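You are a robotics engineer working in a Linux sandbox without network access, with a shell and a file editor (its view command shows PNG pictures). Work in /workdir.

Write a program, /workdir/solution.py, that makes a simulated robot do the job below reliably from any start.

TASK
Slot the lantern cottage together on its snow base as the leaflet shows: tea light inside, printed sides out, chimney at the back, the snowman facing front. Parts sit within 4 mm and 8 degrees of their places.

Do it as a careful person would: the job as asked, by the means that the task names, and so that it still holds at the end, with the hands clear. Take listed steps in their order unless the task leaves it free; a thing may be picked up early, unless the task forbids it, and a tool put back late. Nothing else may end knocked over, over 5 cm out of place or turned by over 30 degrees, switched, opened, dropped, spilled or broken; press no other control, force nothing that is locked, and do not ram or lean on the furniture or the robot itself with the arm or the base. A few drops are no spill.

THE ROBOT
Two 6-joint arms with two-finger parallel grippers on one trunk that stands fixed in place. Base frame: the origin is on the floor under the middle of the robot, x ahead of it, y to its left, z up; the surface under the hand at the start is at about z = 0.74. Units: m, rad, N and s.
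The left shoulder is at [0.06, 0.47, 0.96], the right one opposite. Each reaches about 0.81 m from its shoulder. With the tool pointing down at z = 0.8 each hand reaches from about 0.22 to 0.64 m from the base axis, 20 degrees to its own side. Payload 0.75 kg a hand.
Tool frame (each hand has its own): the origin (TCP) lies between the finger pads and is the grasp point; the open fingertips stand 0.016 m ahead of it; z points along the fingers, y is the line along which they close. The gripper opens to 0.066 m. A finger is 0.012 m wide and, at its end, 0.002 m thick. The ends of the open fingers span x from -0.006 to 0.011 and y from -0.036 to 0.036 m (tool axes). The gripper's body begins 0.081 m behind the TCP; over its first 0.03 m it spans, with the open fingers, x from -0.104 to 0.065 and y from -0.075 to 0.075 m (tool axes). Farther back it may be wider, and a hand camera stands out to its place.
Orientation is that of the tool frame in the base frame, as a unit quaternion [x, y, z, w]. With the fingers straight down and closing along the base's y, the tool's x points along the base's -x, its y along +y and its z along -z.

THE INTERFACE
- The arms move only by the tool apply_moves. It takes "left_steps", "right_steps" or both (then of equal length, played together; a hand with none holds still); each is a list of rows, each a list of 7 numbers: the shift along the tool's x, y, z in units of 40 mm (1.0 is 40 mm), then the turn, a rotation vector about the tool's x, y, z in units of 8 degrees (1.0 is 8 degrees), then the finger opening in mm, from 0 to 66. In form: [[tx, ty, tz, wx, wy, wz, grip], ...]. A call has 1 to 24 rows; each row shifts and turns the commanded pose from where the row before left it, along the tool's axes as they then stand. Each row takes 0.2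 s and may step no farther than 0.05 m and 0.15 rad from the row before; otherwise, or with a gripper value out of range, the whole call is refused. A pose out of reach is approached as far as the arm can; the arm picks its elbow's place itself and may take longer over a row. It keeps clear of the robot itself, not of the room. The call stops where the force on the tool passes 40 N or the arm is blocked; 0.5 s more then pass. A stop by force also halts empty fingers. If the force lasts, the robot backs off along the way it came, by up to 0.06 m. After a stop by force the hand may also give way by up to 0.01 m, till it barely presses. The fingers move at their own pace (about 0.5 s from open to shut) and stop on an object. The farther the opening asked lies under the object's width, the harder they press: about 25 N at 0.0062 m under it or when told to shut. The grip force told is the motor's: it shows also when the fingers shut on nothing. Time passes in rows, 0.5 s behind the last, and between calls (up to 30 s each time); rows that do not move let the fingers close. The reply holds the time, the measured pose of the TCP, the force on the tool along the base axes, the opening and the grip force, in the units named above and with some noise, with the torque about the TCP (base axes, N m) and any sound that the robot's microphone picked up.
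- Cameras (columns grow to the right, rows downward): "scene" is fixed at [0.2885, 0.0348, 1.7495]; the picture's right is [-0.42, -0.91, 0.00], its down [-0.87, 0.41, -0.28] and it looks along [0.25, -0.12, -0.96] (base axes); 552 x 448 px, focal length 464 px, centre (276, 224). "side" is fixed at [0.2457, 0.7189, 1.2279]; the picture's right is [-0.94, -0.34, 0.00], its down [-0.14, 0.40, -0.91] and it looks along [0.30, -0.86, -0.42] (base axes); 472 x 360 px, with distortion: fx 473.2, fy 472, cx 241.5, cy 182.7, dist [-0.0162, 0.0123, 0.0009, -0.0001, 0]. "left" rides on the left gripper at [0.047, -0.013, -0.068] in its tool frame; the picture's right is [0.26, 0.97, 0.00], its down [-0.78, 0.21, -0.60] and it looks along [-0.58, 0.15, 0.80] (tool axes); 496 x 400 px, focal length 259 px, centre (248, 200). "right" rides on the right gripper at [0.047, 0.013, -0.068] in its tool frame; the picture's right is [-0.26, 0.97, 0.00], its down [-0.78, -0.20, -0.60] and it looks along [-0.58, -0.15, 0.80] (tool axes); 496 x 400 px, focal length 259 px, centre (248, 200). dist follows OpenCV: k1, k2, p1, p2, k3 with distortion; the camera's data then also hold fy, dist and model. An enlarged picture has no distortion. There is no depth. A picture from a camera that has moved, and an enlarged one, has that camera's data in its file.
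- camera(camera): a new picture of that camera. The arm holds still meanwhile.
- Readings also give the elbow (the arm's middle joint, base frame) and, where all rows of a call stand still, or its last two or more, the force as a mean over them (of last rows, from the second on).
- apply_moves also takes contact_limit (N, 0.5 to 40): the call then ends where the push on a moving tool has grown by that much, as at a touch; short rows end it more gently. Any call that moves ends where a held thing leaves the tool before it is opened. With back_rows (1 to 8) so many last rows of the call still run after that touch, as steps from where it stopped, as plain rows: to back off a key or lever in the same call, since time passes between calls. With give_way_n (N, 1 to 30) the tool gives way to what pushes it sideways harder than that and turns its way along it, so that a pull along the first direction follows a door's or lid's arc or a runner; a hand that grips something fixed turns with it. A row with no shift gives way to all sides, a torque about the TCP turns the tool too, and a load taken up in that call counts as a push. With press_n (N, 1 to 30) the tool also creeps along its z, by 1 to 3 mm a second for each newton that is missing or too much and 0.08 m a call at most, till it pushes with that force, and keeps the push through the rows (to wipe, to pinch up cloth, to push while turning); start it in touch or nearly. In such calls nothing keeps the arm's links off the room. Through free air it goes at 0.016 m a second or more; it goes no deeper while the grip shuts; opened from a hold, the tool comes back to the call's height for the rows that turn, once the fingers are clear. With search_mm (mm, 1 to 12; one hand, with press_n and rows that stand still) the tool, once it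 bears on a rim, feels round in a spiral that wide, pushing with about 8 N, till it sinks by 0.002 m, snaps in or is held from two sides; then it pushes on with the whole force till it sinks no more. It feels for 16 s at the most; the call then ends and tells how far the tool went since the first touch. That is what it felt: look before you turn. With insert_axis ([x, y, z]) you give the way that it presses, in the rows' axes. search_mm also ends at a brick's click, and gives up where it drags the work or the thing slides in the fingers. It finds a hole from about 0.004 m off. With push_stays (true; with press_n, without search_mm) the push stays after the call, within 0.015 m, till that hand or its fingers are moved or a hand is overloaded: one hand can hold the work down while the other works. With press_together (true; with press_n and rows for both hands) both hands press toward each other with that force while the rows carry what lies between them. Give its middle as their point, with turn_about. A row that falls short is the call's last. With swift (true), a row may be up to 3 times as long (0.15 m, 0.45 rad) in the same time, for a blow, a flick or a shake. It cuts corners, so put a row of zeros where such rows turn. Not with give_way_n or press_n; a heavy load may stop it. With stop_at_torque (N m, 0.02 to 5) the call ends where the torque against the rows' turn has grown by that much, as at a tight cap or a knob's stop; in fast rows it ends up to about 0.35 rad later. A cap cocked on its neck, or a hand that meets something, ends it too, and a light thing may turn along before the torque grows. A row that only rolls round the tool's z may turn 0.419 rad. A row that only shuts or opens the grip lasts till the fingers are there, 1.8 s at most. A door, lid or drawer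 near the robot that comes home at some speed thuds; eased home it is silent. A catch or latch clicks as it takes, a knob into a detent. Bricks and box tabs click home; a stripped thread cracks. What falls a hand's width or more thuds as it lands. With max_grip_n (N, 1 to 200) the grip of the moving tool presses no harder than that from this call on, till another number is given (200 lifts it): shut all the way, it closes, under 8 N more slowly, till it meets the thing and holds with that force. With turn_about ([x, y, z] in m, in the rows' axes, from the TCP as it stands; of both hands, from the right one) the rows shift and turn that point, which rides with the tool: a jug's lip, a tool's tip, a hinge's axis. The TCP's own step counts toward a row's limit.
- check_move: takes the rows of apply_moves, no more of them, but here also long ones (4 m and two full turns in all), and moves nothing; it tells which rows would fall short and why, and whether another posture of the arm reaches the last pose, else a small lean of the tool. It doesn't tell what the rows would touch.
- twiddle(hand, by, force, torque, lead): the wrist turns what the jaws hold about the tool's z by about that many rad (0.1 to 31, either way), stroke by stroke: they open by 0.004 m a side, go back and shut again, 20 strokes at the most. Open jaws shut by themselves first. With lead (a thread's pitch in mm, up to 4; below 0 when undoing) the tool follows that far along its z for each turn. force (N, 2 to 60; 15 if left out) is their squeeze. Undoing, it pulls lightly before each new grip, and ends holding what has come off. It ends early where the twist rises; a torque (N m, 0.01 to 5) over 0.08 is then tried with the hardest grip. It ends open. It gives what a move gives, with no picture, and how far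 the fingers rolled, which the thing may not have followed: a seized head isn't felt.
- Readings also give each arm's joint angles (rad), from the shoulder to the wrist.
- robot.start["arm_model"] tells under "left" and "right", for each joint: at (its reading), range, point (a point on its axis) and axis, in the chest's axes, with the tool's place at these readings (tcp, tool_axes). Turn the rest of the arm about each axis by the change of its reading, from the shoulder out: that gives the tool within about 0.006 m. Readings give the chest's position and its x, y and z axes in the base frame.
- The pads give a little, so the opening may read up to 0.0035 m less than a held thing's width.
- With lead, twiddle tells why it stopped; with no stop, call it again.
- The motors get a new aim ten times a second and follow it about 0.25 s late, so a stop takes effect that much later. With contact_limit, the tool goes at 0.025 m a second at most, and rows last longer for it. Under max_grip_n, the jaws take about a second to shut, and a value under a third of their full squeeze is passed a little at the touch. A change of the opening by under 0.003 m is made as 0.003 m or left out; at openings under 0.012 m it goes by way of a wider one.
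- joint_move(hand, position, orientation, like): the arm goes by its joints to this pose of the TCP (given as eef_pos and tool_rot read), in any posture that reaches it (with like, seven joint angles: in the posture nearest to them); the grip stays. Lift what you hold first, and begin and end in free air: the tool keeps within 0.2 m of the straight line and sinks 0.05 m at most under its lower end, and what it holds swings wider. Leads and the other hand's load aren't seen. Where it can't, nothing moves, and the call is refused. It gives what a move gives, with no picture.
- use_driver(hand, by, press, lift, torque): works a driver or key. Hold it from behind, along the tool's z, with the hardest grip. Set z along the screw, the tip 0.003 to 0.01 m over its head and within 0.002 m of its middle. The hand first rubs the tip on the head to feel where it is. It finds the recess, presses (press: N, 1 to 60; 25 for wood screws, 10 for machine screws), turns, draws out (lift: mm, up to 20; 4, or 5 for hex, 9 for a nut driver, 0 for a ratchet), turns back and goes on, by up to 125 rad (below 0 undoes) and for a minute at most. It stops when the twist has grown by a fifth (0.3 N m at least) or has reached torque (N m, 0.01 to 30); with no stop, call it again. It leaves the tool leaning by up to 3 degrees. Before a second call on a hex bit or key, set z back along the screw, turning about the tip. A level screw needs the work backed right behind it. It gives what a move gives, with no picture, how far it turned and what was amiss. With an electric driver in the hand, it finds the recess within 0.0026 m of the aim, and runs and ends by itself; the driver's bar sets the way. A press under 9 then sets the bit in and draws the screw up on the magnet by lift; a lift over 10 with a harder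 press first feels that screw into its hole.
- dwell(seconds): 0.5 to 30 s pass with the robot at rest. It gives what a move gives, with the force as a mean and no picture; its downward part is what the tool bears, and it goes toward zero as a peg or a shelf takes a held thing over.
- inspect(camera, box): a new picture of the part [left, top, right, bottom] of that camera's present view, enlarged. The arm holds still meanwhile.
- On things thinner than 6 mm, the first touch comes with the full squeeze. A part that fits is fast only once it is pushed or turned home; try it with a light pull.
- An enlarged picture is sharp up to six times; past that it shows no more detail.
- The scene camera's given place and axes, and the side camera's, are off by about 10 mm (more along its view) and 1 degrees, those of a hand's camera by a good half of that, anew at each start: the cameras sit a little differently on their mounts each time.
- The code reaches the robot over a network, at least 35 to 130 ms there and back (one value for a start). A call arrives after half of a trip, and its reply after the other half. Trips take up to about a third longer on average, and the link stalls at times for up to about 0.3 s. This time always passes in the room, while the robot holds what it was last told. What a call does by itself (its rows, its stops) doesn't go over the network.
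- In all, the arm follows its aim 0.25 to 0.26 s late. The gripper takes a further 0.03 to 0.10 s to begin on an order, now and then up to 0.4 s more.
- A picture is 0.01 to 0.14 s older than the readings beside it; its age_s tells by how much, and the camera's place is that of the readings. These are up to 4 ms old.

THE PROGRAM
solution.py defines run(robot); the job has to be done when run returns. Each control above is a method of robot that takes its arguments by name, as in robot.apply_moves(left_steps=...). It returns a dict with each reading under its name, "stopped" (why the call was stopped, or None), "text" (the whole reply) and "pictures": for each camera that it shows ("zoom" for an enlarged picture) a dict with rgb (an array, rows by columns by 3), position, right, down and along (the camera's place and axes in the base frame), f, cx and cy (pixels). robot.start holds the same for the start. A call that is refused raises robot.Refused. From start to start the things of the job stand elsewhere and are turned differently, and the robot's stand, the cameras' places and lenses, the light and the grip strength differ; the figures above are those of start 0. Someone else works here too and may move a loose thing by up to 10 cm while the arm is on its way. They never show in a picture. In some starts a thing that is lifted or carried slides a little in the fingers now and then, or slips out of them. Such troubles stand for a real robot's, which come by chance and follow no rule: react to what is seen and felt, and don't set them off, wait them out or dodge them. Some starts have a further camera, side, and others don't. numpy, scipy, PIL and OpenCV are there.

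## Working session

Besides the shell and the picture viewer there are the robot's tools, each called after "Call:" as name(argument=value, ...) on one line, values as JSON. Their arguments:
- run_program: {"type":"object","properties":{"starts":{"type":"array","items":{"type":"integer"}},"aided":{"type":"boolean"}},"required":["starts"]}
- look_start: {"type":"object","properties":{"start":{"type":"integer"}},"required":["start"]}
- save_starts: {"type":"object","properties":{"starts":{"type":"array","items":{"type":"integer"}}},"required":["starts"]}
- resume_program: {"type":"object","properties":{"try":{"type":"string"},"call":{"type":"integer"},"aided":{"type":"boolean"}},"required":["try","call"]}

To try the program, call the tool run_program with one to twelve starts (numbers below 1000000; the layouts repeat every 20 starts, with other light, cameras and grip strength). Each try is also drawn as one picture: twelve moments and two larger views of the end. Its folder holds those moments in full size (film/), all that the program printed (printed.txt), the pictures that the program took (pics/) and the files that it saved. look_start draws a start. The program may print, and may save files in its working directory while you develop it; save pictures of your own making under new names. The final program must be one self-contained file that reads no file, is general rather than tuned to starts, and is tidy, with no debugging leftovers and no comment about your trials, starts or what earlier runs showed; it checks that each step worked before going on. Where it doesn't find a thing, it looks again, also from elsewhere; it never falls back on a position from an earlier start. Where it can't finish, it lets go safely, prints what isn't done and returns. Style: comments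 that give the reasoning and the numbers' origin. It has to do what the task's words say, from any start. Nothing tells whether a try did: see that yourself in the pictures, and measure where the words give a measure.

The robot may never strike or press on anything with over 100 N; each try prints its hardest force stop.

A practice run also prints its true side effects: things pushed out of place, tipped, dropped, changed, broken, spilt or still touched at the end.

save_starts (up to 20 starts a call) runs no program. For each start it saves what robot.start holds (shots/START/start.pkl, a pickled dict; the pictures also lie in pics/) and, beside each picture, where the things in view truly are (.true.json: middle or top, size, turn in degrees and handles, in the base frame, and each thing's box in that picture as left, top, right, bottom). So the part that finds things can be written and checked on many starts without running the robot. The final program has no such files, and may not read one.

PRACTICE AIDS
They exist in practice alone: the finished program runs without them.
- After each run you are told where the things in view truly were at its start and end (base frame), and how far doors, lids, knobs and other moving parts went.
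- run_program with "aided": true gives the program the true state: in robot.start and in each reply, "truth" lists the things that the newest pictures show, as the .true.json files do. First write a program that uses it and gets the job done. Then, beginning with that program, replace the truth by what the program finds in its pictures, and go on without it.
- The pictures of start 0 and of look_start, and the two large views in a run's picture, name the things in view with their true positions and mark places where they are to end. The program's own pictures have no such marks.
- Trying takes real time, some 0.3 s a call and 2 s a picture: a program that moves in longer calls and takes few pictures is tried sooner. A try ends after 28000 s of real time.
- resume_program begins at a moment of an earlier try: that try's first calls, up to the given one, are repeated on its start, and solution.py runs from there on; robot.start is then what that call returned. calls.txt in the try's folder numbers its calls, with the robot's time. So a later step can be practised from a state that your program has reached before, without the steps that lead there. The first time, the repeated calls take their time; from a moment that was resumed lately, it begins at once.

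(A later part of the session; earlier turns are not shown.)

View /tmp/a.png

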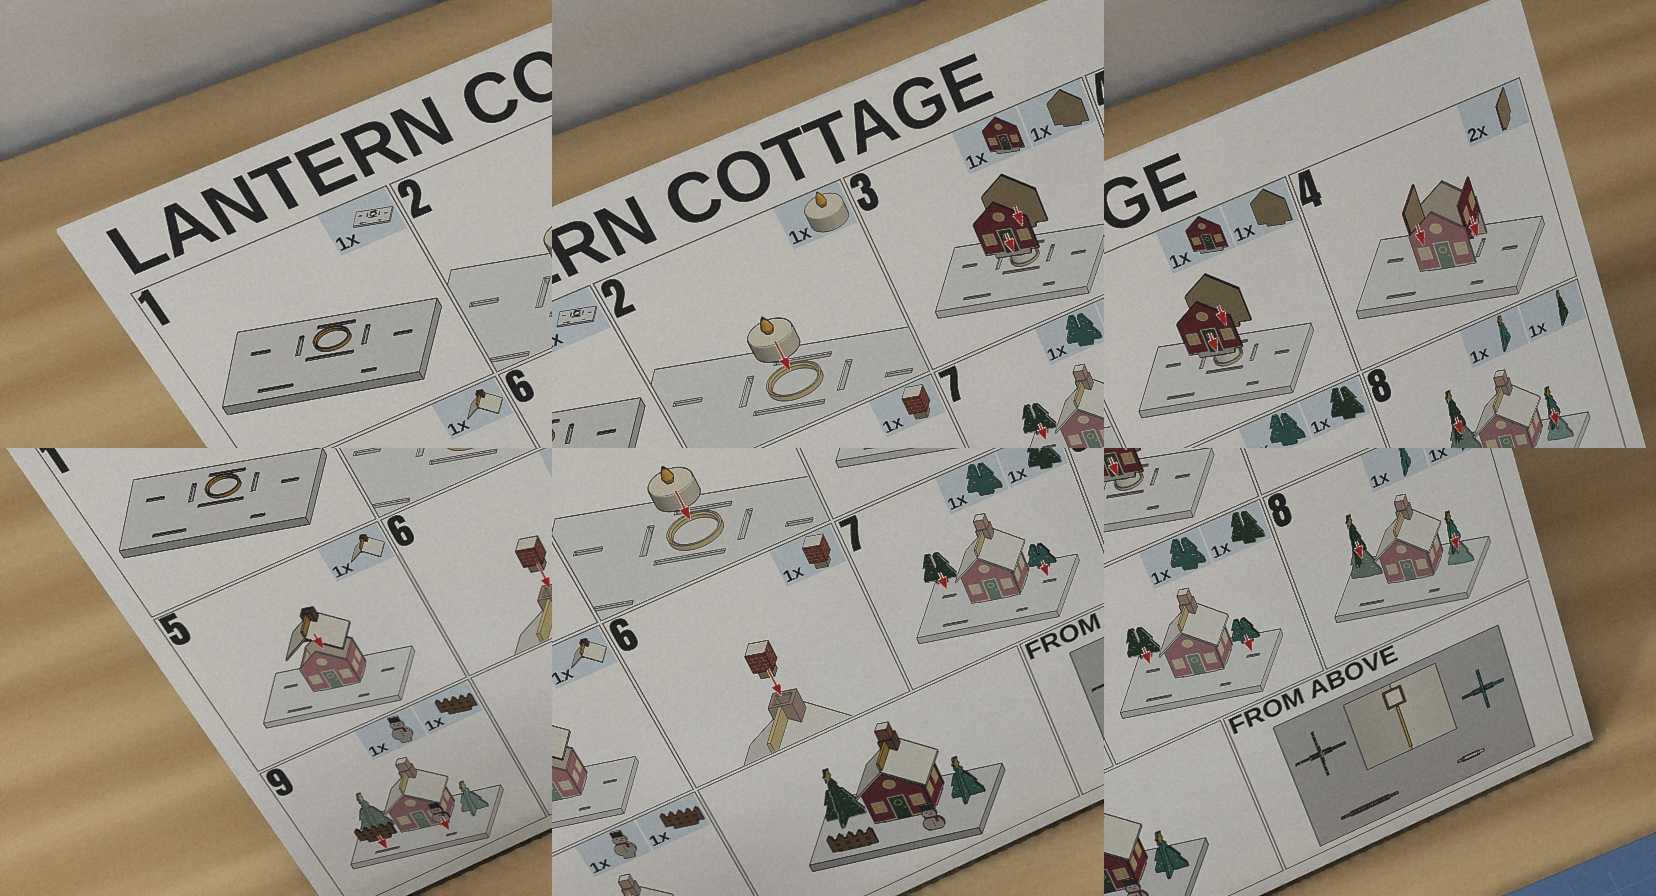

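View /tmp/b.png

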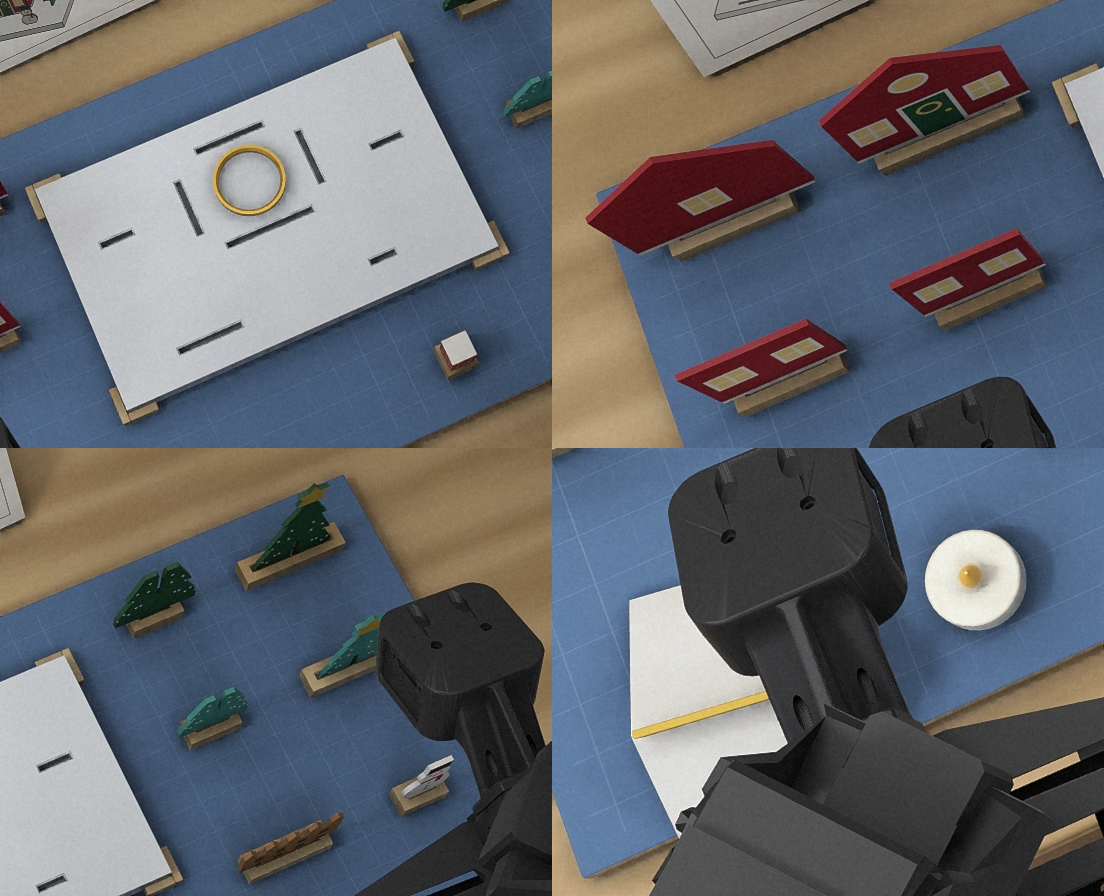

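View /workdir/runs/004_start0/film.png

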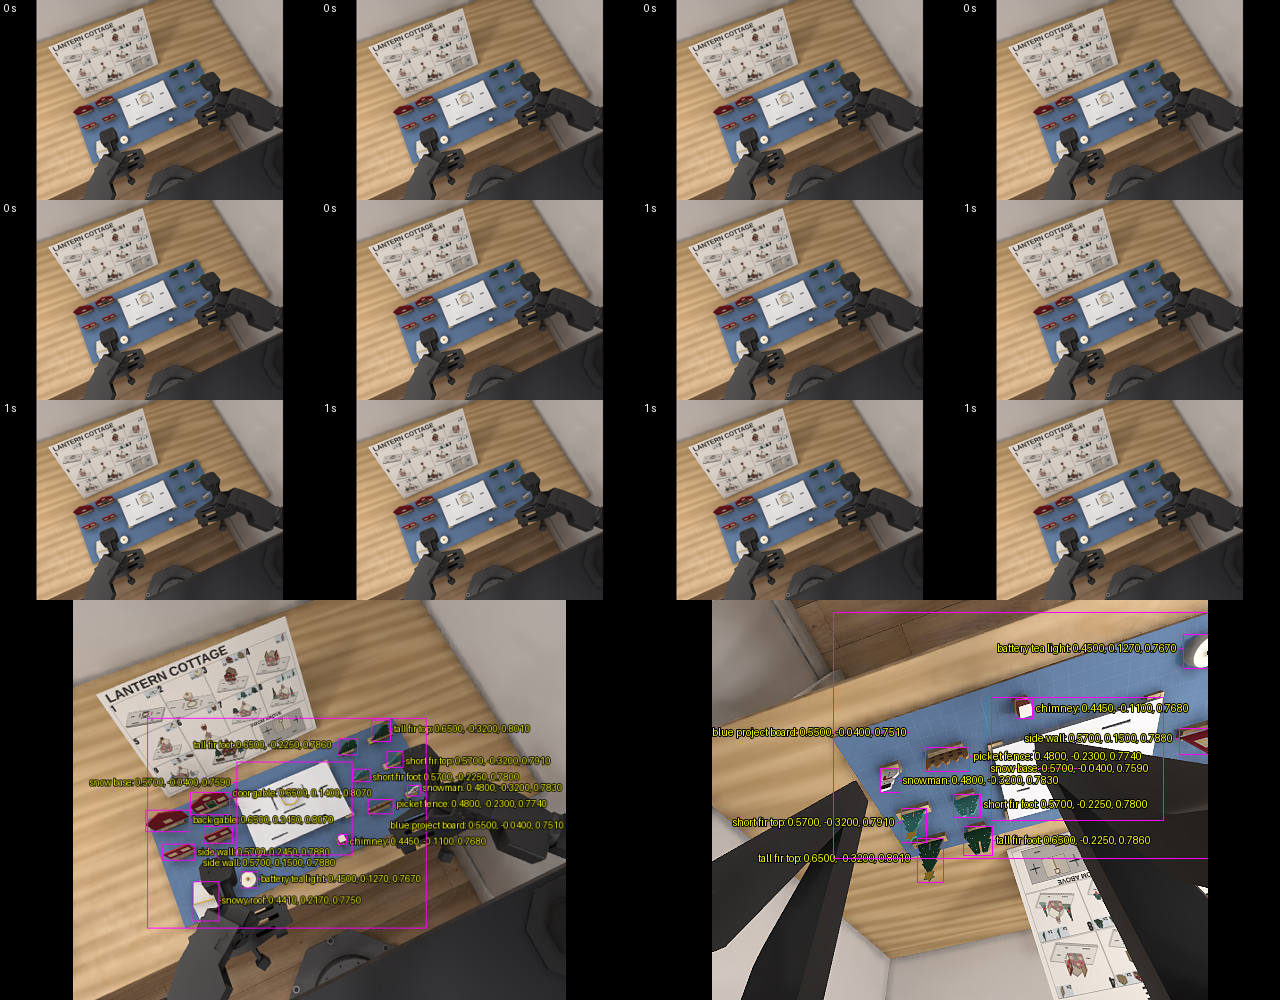

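```bash
mkdir -p /workdir/dev; cd /workdir; cat > solution.py <<'E'
import numpy as np, pickle, time
from scipy.spatial.transform import Rotation as Ro
np.set_printoptions(precision=2,suppress=True,linewidth=160)
def run(robot):
    s=robot.start
    p0=np.array(s['right_eef_pos']); R0=Ro.from_quat(s['right_tool_rot'])
    def mv(rows,**k):
        t=time.time()
        r=robot.apply_moves(right_steps=[[a/40 for a in x[:3]]+[a/8 for a in x[3:6]]+[66] for x in rows],**k)
        p=np.array(r['right_eef_pos']); R=Ro.from_quat(r['right_tool_rot'])
        print(np.sum(rows,0),'->',R0.inv().apply(p-p0)*1000,np.degrees((R0.inv()*R).as_rotvec()),r['right_joint angles'],r['right_contact_force'],r['t'],list(r['pictures']),round(time.time()-t,1))
        return r
    Z=[0]*6
    r=mv([Z]); print(r['text'])
    mv([Z]); mv([Z])
    mv([[0,0,30,0,0,0]]*3)
    mv([Z]); mv([Z])
    for i in range(8): mv([[1,0,0,0,0,0]])
    for i in range(8): mv([[-1,0,0,0,0,0]])
    for i in range(8): mv([[0,1,0,0,0,0]])
    for i in range(8): mv([[0,0,-1,0,0,0]])
    mv([[0,0,-30,0,0,0]]*2)
    mv([Z])
E
```

```text
(no output)
```

Call:
run_program(starts=[0])

```text
start 0: the program ran to its end; ended at 31 s after 40 calls; force stops 0; side effects: none; picture: runs/005_start0/film.png
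truly, at the start (base frame, m): back gable middle [0.65, 0.245, 0.807], turned -90.0 degrees; door gable middle [0.65, 0.14, 0.807], turned -90.0 degrees; side wall middle [0.57, 0.245, 0.788], turned -90.0 degrees; side wall middle [0.57, 0.15, 0.788], turned -90.0 degrees; tall fir foot middle [0.65, -0.225, 0.786], turned -90.0 degrees; tall fir top middle [0.65, -0.32, 0.801], turned -90.0 degrees; short fir foot middle [0.57, -0.225, 0.78], turned -90.0 degrees; short fir top middle [0.57, -0.32, 0.791], turned -90.0 degrees; picket fence middle [0.48, -0.23, 0.774], turned -90.0 degrees; snowman middle [0.48, -0.32, 0.783], turned -90.0 degrees; battery tea light middle [0.45, 0.127, 0.767], turned 114.0 degrees; snowy roof middle [0.441, 0.217, 0.775], turned 172.0 degrees; chimney middle [0.445, -0.11, 0.768], turned -90.0 degrees; blue project board middle [0.55, -0.04, 0.751], turned -90.0 degrees; snow base middle [0.57, -0.04, 0.759], turned -90.0 degrees
truly, at the end (base frame, m): back gable middle [0.65, 0.245, 0.807], turned -90.0 degrees; door gable middle [0.65, 0.14, 0.807], turned -90.0 degrees; side wall middle [0.57, 0.245, 0.788], turned -90.0 degrees; side wall middle [0.57, 0.15, 0.788], turned -90.0 degrees; tall fir foot middle [0.65, -0.225, 0.786], turned -90.0 degrees; tall fir top middle [0.65, -0.32, 0.801], turned -90.0 degrees; short fir foot middle [0.57, -0.225, 0.78], turned -90.0 degrees; short fir top middle [0.57, -0.32, 0.791], turned -90.0 degrees; picket fence middle [0.48, -0.23, 0.774], turned -90.0 degrees; snowman middle [0.48, -0.32, 0.783], turned -90.0 degrees; battery tea light middle [0.45, 0.127, 0.767], turned 114.0 degrees; snowy roof middle [0.441, 0.217, 0.775], turned 172.0 degrees; chimney middle [0.445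, -0.11, 0.768], turned -90.0 degrees; blue project board middle [0.55, -0.04, 0.751], turned -90.0 degrees; snow base middle [0.57, -0.04, 0.759], turned -90.0 degrees
0.0, 1.689, 0.0, 1.292, 0.714] [-5.7, -4.6, -1.3] 16.9 [] 1.4
[0 1 0 0 0 0] -> [ 1.74  0.8  88.62] [-0.11 -0.23  0.  ] [0.719, 0.178, 0.0, 1.686, 0.0, 1.292, 0.714] [-4.7, -3.8, -1.9] 17.6 [] 0.9
[0 1 0 0 0 0] -> [ 1.34  1.09 88.22] [-0.11 -0.23  0.  ] [0.717, 0.178, 0.0, 1.682, 0.0, 1.293, 0.714] [-5.3, -4.3, -1.7] 18.4 [] 0.6
[0 1 0 0 0 0] -> [ 1.23  1.2  88.81] [ 0.   -0.11  0.  ] [0.719, 0.182, 0.0, 1.682, 0.0, 1.293, 0.714] [-5.3, -4.1, -1.5] 19.1 [] 0.8
[0 1 0 0 0 0] -> [ 0.23  1.89 88.69] [-0.11 -0.23  0.  ] [0.717, 0.183, 0.0, 1.679, 0.0, 1.295, 0.714] [-4.5, -4.8, -1.8] 19.9 [] 0.8
[0 1 0 0 0 0] -> [ 0.12  2.3  89.39] [ 0.   -0.11  0.  ] [0.719, 0.187, 0.0, 1.676, 0.0, 1.295, 0.714] [-4.1, -4.2, -1.8] 20.6 [] 0.8
[0 1 0 0 0 0] -> [-0.08  3.29 89.28] [ 0.   -0.23  0.  ] [0.721, 0.187, 0.0, 1.674, 0.0, 1.295, 0.716] [-5.1, -4.1, -1.5] 21.4 [] 0.8
[0 1 0 0 0 0] -> [ 0.01  4.   89.27] [ 0.   -0.11  0.  ] [0.723, 0.188, 0.0, 1.67, 0.0, 1.295, 0.717] [-4.9, -5.0, -1.8] 22.1 [] 1.1
[0 1 0 0 0 0] -> [ 0.11  5.2  89.26] [ 0.   -0.11  0.  ] [0.724, 0.192, 0.0, 1.669, 0.0, 1.297, 0.719] [-5.7, -5.0, -0.8] 22.9 [] 0.6
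[ 0  0 -1  0  0  0] -> [ 0.51  5.2  89.27] [0.11 0.   0.  ] [0.724, 0.192, 0.0, 1.667, 0.0, 1.3, 0.721] [-5.1, -4.9, -1.3] 23.6 [] 0.6
[ 0  0 -1  0  0  0] -> [ 0.32  5.78 88.06] [ 0.11 -0.11  0.  ] [0.726, 0.192, 0.0, 1.663, 0.0, 1.304, 0.723] [-5.0, -3.6, -1.4] 24.4 [] 0.6
[ 0  0 -1  0  0  0] -> [ 0.62  5.68 87.86] [0.11 0.   0.  ] [0.726, 0.192, 0.0, 1.662, 0.0, 1.306, 0.723] [-4.6, -3.5, -2.3] 25.1 [] 0.5
[ 0  0 -1  0  0  0] -> [ 0.63  5.68 87.76] [0.11 0.   0.  ] [0.726, 0.192, 0.0, 1.662, 0.0, 1.307, 0.723] [-3.6, -3.4, -2.3] 25.9 [] 0.6
[ 0  0 -1  0  0  0] -> [ 0.73  5.78 87.06] [0.23 0.12 0.  ] [0.726, 0.192, 0.0, 1.658, 0.0, 1.311, 0.723] [-3.9, -3.1, -2.1] 26.6 [] 0.6
[ 0  0 -1  0  0  0] -> [ 0.64  5.87 86.56] [0.23 0.12 0.  ] [0.726, 0.192, 0.0, 1.656, 0.0, 1.312, 0.723] [-3.5, -2.6, -3.2] 27.4 [] 1.1
[ 0  0 -1  0  0  0] -> [ 0.35  6.16 85.15] [0.23 0.12 0.  ] [0.726, 0.192, 0.0, 1.653, 0.0, 1.318, 0.723] [-2.5, -3.0, -2.3] 28.1 [] 0.7
[ 0  0 -1  0  0  0] -> [ 0.37  6.25 84.15] [0.23 0.12 0.  ] [0.726, 0.192, 0.0, 1.648, 0.0, 1.321, 0.723] [-3.7, -2.9, -3.7] 28.9 [] 0.7
[  0   0 -60   0   0   0] -> [-0.4   6.71 31.03] [0.8  0.69 0.  ] [0.726, 0.176, 0.0, 1.494, 0.0, 1.508, 0.723] [1.4, 0.6, -4.3] 29.8 [] 1.0
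[0 0 0 0 0 0] -> [-0.49  6.8  29.93] [0.69 0.69 0.  ] [0.726, 0.175, 0.0, 1.489, 0.0, 1.511, 0.723] [0.3, 1.0, -3.2] 30.5 [] 0.8
```

```bash
cd /workdir; cat runs/005_start0/printed.txt; ls runs/005_start0/pics | wc -l
```

```text
[0 0 0 0 0 0] -> [ 0.  -0.2  0. ] [0. 0. 0.] [0.714, 0.143, 0.0, 1.433, 0.0, 1.583, 0.709] [-0.6, -1.5, -0.7] 0.8 [] 0.6
t: 0.8
left_eef_pos: [0.3279, 0.1295, 1.0037]
left_tool_rot: [0.002, 1.0, 0.006, -0.005]
left_contact_force: [-0.6, 0.7, -1.1]
left_mean force: [-0.47, 0.47, -0.62]
left_torque: [-0.1, -0.04, 0.02]
left_opening: 0.0659
left_finger_force: 0.1
left_joint angles: [0.904, 0.272, 0.0, 1.398, 0.002, 1.489, 0.899]
left_elbow: [0.145, 0.362, 1.233]
right_eef_pos: [0.3612, -0.2095, 1.0474]
right_tool_rot: [-0.002, 1.0, -0.005, -0.006]
right_contact_force: [-0.6, -1.5, -0.7]
right_mean force: [-0.33, -0.62, -0.43]
right_torque: [0.05, -0.02, 0.03]
right_opening: 0.0659
right_finger_force: 0.1
right_joint angles: [0.714, 0.143, 0.0, 1.433, 0.0, 1.583, 0.709]
right_elbow: [0.1371, -0.4039, 1.2491]
right joints allow a turn about the tool's z of: [2.269, -3.665]
chest position: [0.0001, -0.0001, 0.96]
chest axes: [[1.0, 0.0, 0.0], [0.0, 1.0, 0.0], [0.0, 0.0, 1.0]]
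[0 0 0 0 0 0] -> [ 0.  -0.2  0. ] [0. 0. 0.] [0.714, 0.143, 0.0, 1.433, 0.0, 1.583, 0.709] [-1.3, 0.0, 0.1] 1.6 [] 0.6
[0 0 0 0 0 0] -> [ 0.  -0.2  0. ] [0. 0. 0.] [0.714, 0.143, 0.0, 1.433, 0.0, 1.583, 0.709] [-0.7, -1.0, -0.2] 2.3 [] 0.5
[ 0  0 90  0  0  0] -> [-0.63  0.36 86.  ] [-0.34 -0.46  0.  ] [0.714, 0.175, 0.0, 1.679, 0.0, 1.293, 0.709] [1.2, 0.4, 2.0] 3.5 [] 1.2
[0 0 0 0 0 0] -> [-0.64  0.46 86.5 ] [-0.34 -0.46  0.  ] [0.714, 0.175, 0.0, 1.681, 0.0, 1.292, 0.709] [0.8, 0.4, 3.0] 4.2 [] 0.8
[0 0 0 0 0 0] -> [-0.44  0.47 86.7 ] [-0.34 -0.46  0.  ] [0.714, 0.175, 0.0, 1.681, 0.0, 1.29, 0.709] [0.3, -0.3, 3.4] 5.0 [] 0.6
[1 0 0 0 0 0] -> [-0.34  0.37 86.9 ] [-0.34 -0.46  0.  ] [0.714, 0.175, 0.0, 1.682, 0.0, 1.29, 0.709] [1.3, 0.2, 2.8] 5.7 [] 0.6
[1 0 0 0 0 0] -> [-0.25  0.28 87.5 ] [-0.23 -0.34  0.  ] [0.714, 0.175, 0.0, 1.684, 0.0, 1.29, 0.71] [0.8, 0.7, 2.3] 6.5 [] 1.1
[1 0 0 0 0 0] -> [ 0.05  0.18 87.81] [-0.23 -0.34  0.  ] [0.716, 0.176, 0.0, 1.684, 0.0, 1.29, 0.71] [1.8, 0.9, 2.9] 7.2 [] 0.7
[1 0 0 0 0 0] -> [ 1.24  1.09 88.21] [-0.11 -0.34  0.  ] [0.717, 0.176, 0.0, 1.686, 0.0, 1.29, 0.714] [1.9, 1.5, 1.9] 7.9 [] 0.8
[1 0 0 0 0 0] -> [ 3.02  0.22 90.45] [ 0.   -0.11  0.  ] [0.719, 0.175, 0.0, 1.693, 0.0, 1.288, 0.716] [3.3, 1.3, 1.7] 8.7 [] 0.7
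[1 0 0 0 0 0] -> [ 3.11  0.12 90.65] [ 0.   -0.11  0.  ] [0.719, 0.175, 0.0, 1.695, 0.0, 1.288, 0.716] [3.8, 3.0, 0.9] 9.4 [] 0.7
[1 0 0 0 0 0] -> [ 4.71  0.03 91.27] [0.11 0.11 0.  ] [0.723, 0.175, 0.0, 1.698, 0.0, 1.288, 0.717] [5.1, 4.4, 1.6] 10.2 [] 0.7
[1 0 0 0 0 0] -> [ 6.09 -0.15 92.49] [0.34 0.23 0.  ] [0.724, 0.175, 0.0, 1.702, 0.0, 1.288, 0.721] [5.4, 4.4, 0.5] 10.9 [] 0.7
[-1  0  0  0  0  0] -> [ 6.19 -0.05 92.49] [0.34 0.23 0.  ] [0.724, 0.175, 0.0, 1.702, 0.0, 1.288, 0.721] [3.3, 2.6, 0.0] 11.7 [] 1.3
[-1  0  0  0  0  0] -> [ 6.19 -0.05 92.39] [0.34 0.23 0.  ] [0.724, 0.175, 0.0, 1.702, 0.0, 1.288, 0.721] [0.6, 0.3, -0.9] 12.4 [] 0.6
[-1  0  0  0  0  0] -> [ 6.19  0.05 92.29] [0.34 0.23 0.  ] [0.724, 0.175, 0.0, 1.702, 0.0, 1.288, 0.721] [-0.5, -0.9, -1.9] 13.2 [] 0.8
[-1  0  0  0  0  0] -> [ 6.    0.05 92.18] [0.34 0.23 0.  ] [0.724, 0.175, 0.0, 1.702, 0.0, 1.288, 0.719] [-1.2, -1.1, -1.4] 13.9 [] 0.8
[-1  0  0  0  0  0] -> [ 5.6   0.54 91.37] [0.23 0.12 0.  ] [0.724, 0.175, 0.0, 1.7, 0.0, 1.288, 0.719] [-3.6, -2.2, -2.1] 14.7 [] 0.8
[-1  0  0  0  0  0] -> [ 4.91 -0.27 91.27] [0.23 0.12 0.  ] [0.721, 0.175, 0.0, 1.698, 0.0, 1.288, 0.717] [-3.0, -2.5, -1.3] 15.4 [] 0.8
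[-1  0  0  0  0  0] -> [ 3.62  0.12 90.05] [0. 0. 0.] [0.719, 0.175, 0.0, 1.695, 0.0, 1.29, 0.716] [-4.3, -4.8, -1.7] 16.1 [] 0.8
[-1  0  0  0  0  0] -> [ 2.33  0.1  88.94] [-0.11 -0.23  0.  ] [0.719, 0.175, 0.0, 1.689, 0.0, 1.292, 0.714] [-5.7, -4.6, -1.3] 16.9 [] 1.4
[0 1 0 0 0 0] -> [ 1.74  0.8  88.62] [-0.11 -0.23  0.  ] [0.719, 0.178, 0.0, 1.686, 0.0, 1.292, 0.714] [-4.7, -3.8, -1.9] 17.6 [] 0.9
[0 1 0 0 0 0] -> [ 1.34  1.09 88.22] [-0.11 -0.23  0.  ] [0.717, 0.178, 0.0, 1.682, 0.0, 1.293, 0.714] [-5.3, -4.3, -1.7] 18.4 [] 0.6
[0 1 0 0 0 0] -> [ 1.23  1.2  88.81] [ 0.   -0.11  0.  ] [0.719, 0.182, 0.0, 1.682, 0.0, 1.293, 0.714] [-5.3, -4.1, -1.5] 19.1 [] 0.8
[0 1 0 0 0 0] -> [ 0.23  1.89 88.69] [-0.11 -0.23  0.  ] [0.717, 0.183, 0.0, 1.679, 0.0, 1.295, 0.714] [-4.5, -4.8, -1.8] 19.9 [] 0.8
[0 1 0 0 0 0] -> [ 0.12  2.3  89.39] [ 0.   -0.11  0.  ] [0.719, 0.187, 0.0, 1.676, 0.0, 1.295, 0.714] [-4.1, -4.2, -1.8] 20.6 [] 0.8
[0 1 0 0 0 0] -> [-0.08  3.29 89.28] [ 0.   -0.23  0.  ] [0.721, 0.187, 0.0, 1.674, 0.0, 1.295, 0.716] [-5.1, -4.1, -1.5] 21.4 [] 0.8
[0 1 0 0 0 0] -> [ 0.01  4.   89.27] [ 0.   -0.11  0.  ] [0.723, 0.188, 0.0, 1.67, 0.0, 1.295, 0.717] [-4.9, -5.0, -1.8] 22.1 [] 1.1
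[0 1 0 0 0 0] -> [ 0.11  5.2  89.26] [ 0.   -0.11  0.  ] [0.724, 0.192, 0.0, 1.669, 0.0, 1.297, 0.719] [-5.7, -5.0, -0.8] 22.9 [] 0.6
[ 0  0 -1  0  0  0] -> [ 0.51  5.2  89.27] [0.11 0.   0.  ] [0.724, 0.192, 0.0, 1.667, 0.0, 1.3, 0.721] [-5.1, -4.9, -1.3] 23.6 [] 0.6
[ 0  0 -1  0  0  0] -> [ 0.32  5.78 88.06] [ 0.11 -0.11  0.  ] [0.726, 0.192, 0.0, 1.663, 0.0, 1.304, 0.723] [-5.0, -3.6, -1.4] 24.4 [] 0.6
[ 0  0 -1  0  0  0] -> [ 0.62  5.68 87.86] [0.11 0.   0.  ] [0.726, 0.192, 0.0, 1.662, 0.0, 1.306, 0.723] [-4.6, -3.5, -2.3] 25.1 [] 0.5
[ 0  0 -1  0  0  0] -> [ 0.63  5.68 87.76] [0.11 0.   0.  ] [0.726, 0.192, 0.0, 1.662, 0.0, 1.307, 0.723] [-3.6, -3.4, -2.3] 25.9 [] 0.6
[ 0  0 -1  0  0  0] -> [ 0.73  5.78 87.06] [0.23 0.12 0.  ] [0.726, 0.192, 0.0, 1.658, 0.0, 1.311, 0.723] [-3.9, -3.1, -2.1] 26.6 [] 0.6
[ 0  0 -1  0  0  0] -> [ 0.64  5.87 86.56] [0.23 0.12 0.  ] [0.726, 0.192, 0.0, 1.656, 0.0, 1.312, 0.723] [-3.5, -2.6, -3.2] 27.4 [] 1.1
[ 0  0 -1  0  0  0] -> [ 0.35  6.16 85.15] [0.23 0.12 0.  ] [0.726, 0.192, 0.0, 1.653, 0.0, 1.318, 0.723] [-2.5, -3.0, -2.3] 28.1 [] 0.7
[ 0  0 -1  0  0  0] -> [ 0.37  6.25 84.15] [0.23 0.12 0.  ] [0.726, 0.192, 0.0, 1.648, 0.0, 1.321, 0.723] [-3.7, -2.9, -3.7] 28.9 [] 0.7
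[  0   0 -60   0   0   0] -> [-0.4   6.71 31.03] [0.8  0.69 0.  ] [0.726, 0.176, 0.0, 1.494, 0.0, 1.508, 0.723] [1.4, 0.6, -4.3] 29.8 [] 1.0
[0 0 0 0 0 0] -> [-0.49  6.8  29.93] [0.69 0.69 0.  ] [0.726, 0.175, 0.0, 1.489, 0.0, 1.511, 0.723] [0.3, 1.0, -3.2] 30.5 [] 0.8
8
```

```bash
cd /workdir; cat > dev/lib0.py <<'E'
import numpy as np, pickle, time, cv2
from scipy.spatial.transform import Rotation as Ro
np.set_printoptions(precision=4,suppress=True,linewidth=160)
def unit(v):
    v=np.asarray(v,float); return v/np.linalg.norm(v)
def T(R,p):
    M=np.eye(4); M[:3,:3]=R; M[:3,3]=p; return M
def inv(M):
    return T(M[:3,:3].T,-M[:3,:3].T@M[:3,3])
def pose(p,z,y):
    z=unit(z); y=np.asarray(y,float); y=unit(y-z*(y@z)); return T(np.c_[np.cross(y,z),y,z],p)
CAM={'left':T(np.array([[0.26,0.97,0],[-0.78,0.21,-0.6],[-0.58,0.15,0.8]]).T,[0.047,-0.013,-0.068]),
     'right':T(np.array([[-0.26,0.97,0],[-0.78,-0.2,-0.6],[-0.58,-0.15,0.8]]).T,[0.047,0.013,-0.068])}
class Rig:
    def __init__(s,robot):
        s.robot=robot; s.r=dict(robot.start); s.log=[]
        s.cmd={h:s.tool(h) for h in ('left','right')}
        s.grip={h:min(66,s.r[h+'_opening']*1000) for h in ('left','right')}
    def tool(s,h):
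        return T(Ro.from_quat(s.r[h+'_tool_rot']).as_matrix(),s.r[h+'_eef_pos'])
    def rows(s,A,B,g,step=0.04,turn=0.13):
        D=inv(A)@B; w=Ro.from_matrix(D[:3,:3]).as_rotvec(); d=D[:3,3]
        n=max(1,int(np.ceil(max(np.linalg.norm(d)/step,np.linalg.norm(w)/turn))))
        out=[]
        for i in range(n):
            Ri=Ro.from_rotvec(w*i/n)
            out.append([*(Ri.inv().apply(d/n)/0.04),*(np.degrees(w/n)/8),g])
        return [[float(x) for x in r] for r in out]
    def go(s,h,B,grip=None,step=0.04,turn=0.13,**k):
        if grip is not None: s.grip[h]=grip
        rows=s.rows(s.cmd[h],B,s.grip[h],step,turn)
        for i in range(0,len(rows),24):
            r=s.robot.apply_moves(**{h+'_steps':rows[i:i+24]},**k); s.r.update(r)
            if r['stopped']: break
        s.cmd[h]=s.tool(h) if r['stopped'] else B.copy()
        e=inv(B)@s.tool(h)
        print(h,'t',r['t'],'at',r[h+'_eef_pos'],'err',np.round((s.tool(h)[:3,3]-B[:3,3])*1000,1),np.round(np.degrees(Ro.from_matrix(e[:3,:3]).as_rotvec()),1),'F',r[h+'_contact_force'],'q',r[h+'_joint angles'],'open',r[h+'_opening'],r['stopped'] or '')
        return r
    def pic(s,c,box=None,tag=''):
        r=s.robot.camera(camera=c) if box is None else s.robot.inspect(camera=c,box=box)
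        p=r['pictures'][c if box is None else 'zoom']
        s.log.append(dict(cam=c,box=box,tag=tag,pic=p,r={k:v for k,v in s.r.items() if k not in('pictures','text','truth')}))
        return p
    def zoom_at(s,c,X,half,tag=''):
        if c in CAM:
            C=s.tool(c)@CAM[c]; x=(inv(C)@np.r_[X,1])[:3]; f=259.2; u=248+f*x[0]/x[2]; v=200+f*x[1]/x[2]; W,H=496,400
        else:
            p=s.robot.start['pictures'][c]; x=np.array([p['right'],p['down'],p['along']])@(np.array(X)-p['position']); f=p['f']; u=p['cx']+f*x[0]/x[2]; v=p['cy']+f*x[1]/x[2]; H,W=p['rgb'].shape[:2]
        w=min(W/2,max(W/12,half*f/x[2])); h=w*H/W
        u=np.clip(u,w,W-w); v=np.clip(v,h,H-h)
        return s.pic(c,[int(round(a)) for a in(u-w,v-h,u+w,v+h)],tag)
    def save(s): pickle.dump(s.log,open('log.pkl','wb'))
def look_pose(h,X,dist,along,up):
    """tool pose whose camera looks at X along `along`; tool x leans to `up`"""
    a=unit(along); d=-np.asarray(up,float); d=unit(d-a*(d@a))
    C=T(np.c_[np.cross(d,a),d,a],np.asarray(X)-a*dist)
    U,_,V=np.linalg.svd(CAM[h][:3,:3])
    return C@inv(T(U@V,CAM[h][:3,3]))
E
cat > dev/e1.py <<'E'
def run(robot):
    g=Rig(robot)
    B=np.array([0.42,-0.04,0.765])
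    # move left hand out of the way, right hand looks at base
    g.go('left',pose([0.33,0.30,1.0],[0,0,-1],[0,1,0]))
    g.go('right',pose(B+[0.02,0,0.12],[0,0.3,-1],[0,1,0]))
    g.pic('right'); g.zoom_at('right',B+[0.02,0,0],0.07)
    g.go('right',pose(B+[0.0,0,0.04],[0,0.3,-1],[0,1,0]))
    g.pic('right'); g.zoom_at('right',B+[-0.01,0,0],0.035);  g.zoom_at('right',B+[0.05,0,0],0.035)
    g.go('right',pose(B+[0.0,0,0.04],[0,0.3,-1],[0,1,0]),grip=0)
    g.pic('right')
    g.zoom_at('side',B+[0,0,0.14],0.16); g.zoom_at('scene',B+[0,0,0.14],0.16)
    g.go('right',pose([0.35,-0.25,0.95],[0,0,-1],[0,1,0]),grip=66)
    for X in ([0.5,0.245,0.8],[0.5,0.14,0.8],[0.42,0.15,0.79],[0.32,0.23,0.78],[0.317,-0.126,0.764]):
        g.zoom_at('side',X,0.06)
    g.go('left',pose([0.3,0.23,0.83],[0,0,-1],[0,1,0]))
    g.pic('left'); g.zoom_at('left',[0.32,0.23,0.78],0.07)
    g.go('left',pose([0.3,0.23,0.93],[0,0,-1],[0,1,0]))
    g.save()
E
cat dev/lib0.py dev/e1.py > solution.py
cat > dev/mont.py <<'E'
import sys,glob
from PIL import Image,ImageDraw
def mont(fs,n,out,sc=1):
    ims=[Image.open(f) for f in fs]; w=max(i.size[0] for i in ims); h=max(i.size[1] for i in ims)
    M=Image.new('RGB',(w*n,h*((len(ims)+n-1)//n)))
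    for i,im in enumerate(ims):
        im=im.convert('RGB'); ImageDraw.Draw(im).text((2,2),fs[i].split('/')[-1][:-4],fill=(255,255,0)); M.paste(im,(i%n*w,i//n*h))
    if sc!=1: M=M.resize((int(M.size[0]*sc),int(M.size[1]*sc)),Image.LANCZOS)
    M.save(out)
if __name__=='__main__':
    run=glob.glob(f'/workdir/runs/{int(sys.argv[1]):03d}_*')[0]
    fs=[f for f in sorted(glob.glob(run+'/pics/*.png'),key=lambda f:int(f.split('/')[-1].split('_')[0])) if not f.split('/')[-1].startswith('000')]
    sel=eval('fs'+sys.argv[2]) if sys.argv[2].startswith('[') and ':' in sys.argv[2] else [fs[i] for i in eval(sys.argv[2])]
    mont(sel,int(sys.argv[3]),sys.argv[4] if len(sys.argv)>4 else '/tmp/a.png',float(sys.argv[5]) if len(sys.argv)>5 else 1)
E
```

```text
(no output)
```

Call:
run_program(starts=[1])

```text
start 1: the program ran to its end; ended at 12 s after 22 calls; force stops 0; side effects: none; picture: runs/006_start1/film.png
truly, at the start (base frame, m): back gable middle [0.5, 0.245, 0.807], turned -90.0 degrees; door gable middle [0.5, 0.14, 0.807], turned -90.0 degrees; side wall middle [0.42, 0.245, 0.788], turned -90.0 degrees; side wall middle [0.42, 0.15, 0.788], turned -90.0 degrees; tall fir foot middle [0.5, -0.225, 0.786], turned -90.0 degrees; tall fir top middle [0.5, -0.32, 0.801], turned -90.0 degrees; short fir foot middle [0.42, -0.225, 0.78], turned -90.0 degrees; short fir top middle [0.42, -0.32, 0.791], turned -90.0 degrees; picket fence middle [0.33, -0.23, 0.774], turned -90.0 degrees; snowman middle [0.33, -0.32, 0.783], turned -90.0 degrees; battery tea light middle [0.302, 0.137, 0.767], turned -130.0 degrees; snowy roof middle [0.32, 0.23, 0.78], turned -90.0 degrees; chimney middle [0.317, -0.126, 0.764], turned 28.0 degrees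; snow base middle [0.42, -0.04, 0.759], turned -90.0 degrees; blue project board middle [0.4, -0.04, 0.751], turned -90.0 degrees; leaflet middle [0.697, -0.025, 0.873], turned -84.0 degrees
truly, at the end (base frame, m): back gable middle [0.5, 0.245, 0.807], turned -90.0 degrees; door gable middle [0.5, 0.14, 0.807], turned -90.0 degrees; side wall middle [0.42, 0.245, 0.788], turned -90.0 degrees; side wall middle [0.42, 0.15, 0.788], turned -90.0 degrees; tall fir foot middle [0.5, -0.225, 0.786], turned -90.0 degrees; tall fir top middle [0.5, -0.32, 0.801], turned -90.0 degrees; short fir foot middle [0.42, -0.225, 0.78], turned -90.0 degrees; short fir top middle [0.42, -0.32, 0.791], turned -90.0 degrees; picket fence middle [0.33, -0.23, 0.774], turned -90.0 degrees; snowman middle [0.33, -0.32, 0.783], turned -90.0 degrees; battery tea light middle [0.302, 0.137, 0.767], turned -130.0 degrees; snowy roof middle [0.32, 0.23, 0.78], turned -90.0 degrees; chimney middle [0.317, -0.126, 0.764], turned 28.0 degrees; snow base middle [0.42, -0.04, 0.759], turned -90.0 degrees; blue project board middle [0.4, -0.04, 0.751], turned -90.0 degrees; leaflet middle [0.697, -0.025, 0.873], turned -84.0 degrees
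left t 1.9 at [0.3322, 0.2982, 0.9995] err [ 2.2 -1.8 -0.5] [ 0.1  0.5 -0.2] F [6.5, -3.6, 1.5] q [0.56, -0.096, 0.0, 1.887, 0.005, 1.358, 0.562] open 0.066 
right t 4.1 at [0.4393, -0.043, 0.8853] err [-0.7 -3.   0.3] [ 1.   0.4 -0.2] F [-5.1, -6.2, 0.7] q [0.775, 0.712, 0.0, 1.098, 0.22, 1.15, 0.696] open 0.066 
right t 5.4 at [0.4246, -0.0398, 0.8102] err [4.6 0.2 5.2] [ 0.1 -0.6  0.1] F [0.6, 1.1, 1.4] q [0.799, 0.768, 0.0, 1.26, 0.246, 0.911, 0.67] open 0.066 
right t 6.8 at [0.4242, -0.0399, 0.8078] err [4.2 0.1 2.8] [ 0.3 -0.6  0.1] F [2.4, 2.1, 2.3] q [0.801, 0.771, 0.0, 1.264, 0.246, 0.906, 0.67] open 0.0 
right t 9.0 at [0.3528, -0.2471, 0.9468] err [ 2.8  2.9 -3.2] [-0.1  0.   0.3] F [4.8, 3.5, -0.1] q [0.649, 0.094, 0.0, 1.84, 0.002, 1.208, 0.654] open 0.066 
left t 10.9 at [0.303, 0.2269, 0.837] err [ 3.  -3.1  7. ] [ 0.8 -0.5 -0.2] F [0.1, -1.6, 2.7] q [0.782, 0.211, 0.0, 2.108, 0.007, 0.808, 0.78] open 0.066 
left t 12.2 at [0.298, 0.2314, 0.9246] err [-2.   1.4 -5.4] [-0.3  0.8 -0.2] F [-0.7, 0.0, -3.1] q [0.784, 0.038, 0.0, 1.991, 0.007, 1.126, 0.784] open 0.066
```

```bash
cd /workdir; ls runs/006*; python3 dev/mont.py 6 [0:6] 3 /tmp/a.png;  python3 dev/mont.py 6 [6:15] 3 /tmp/b.png
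```

```text
calls.txt
film
film.png
log.pkl
pics
printed.txt
solution.py
```

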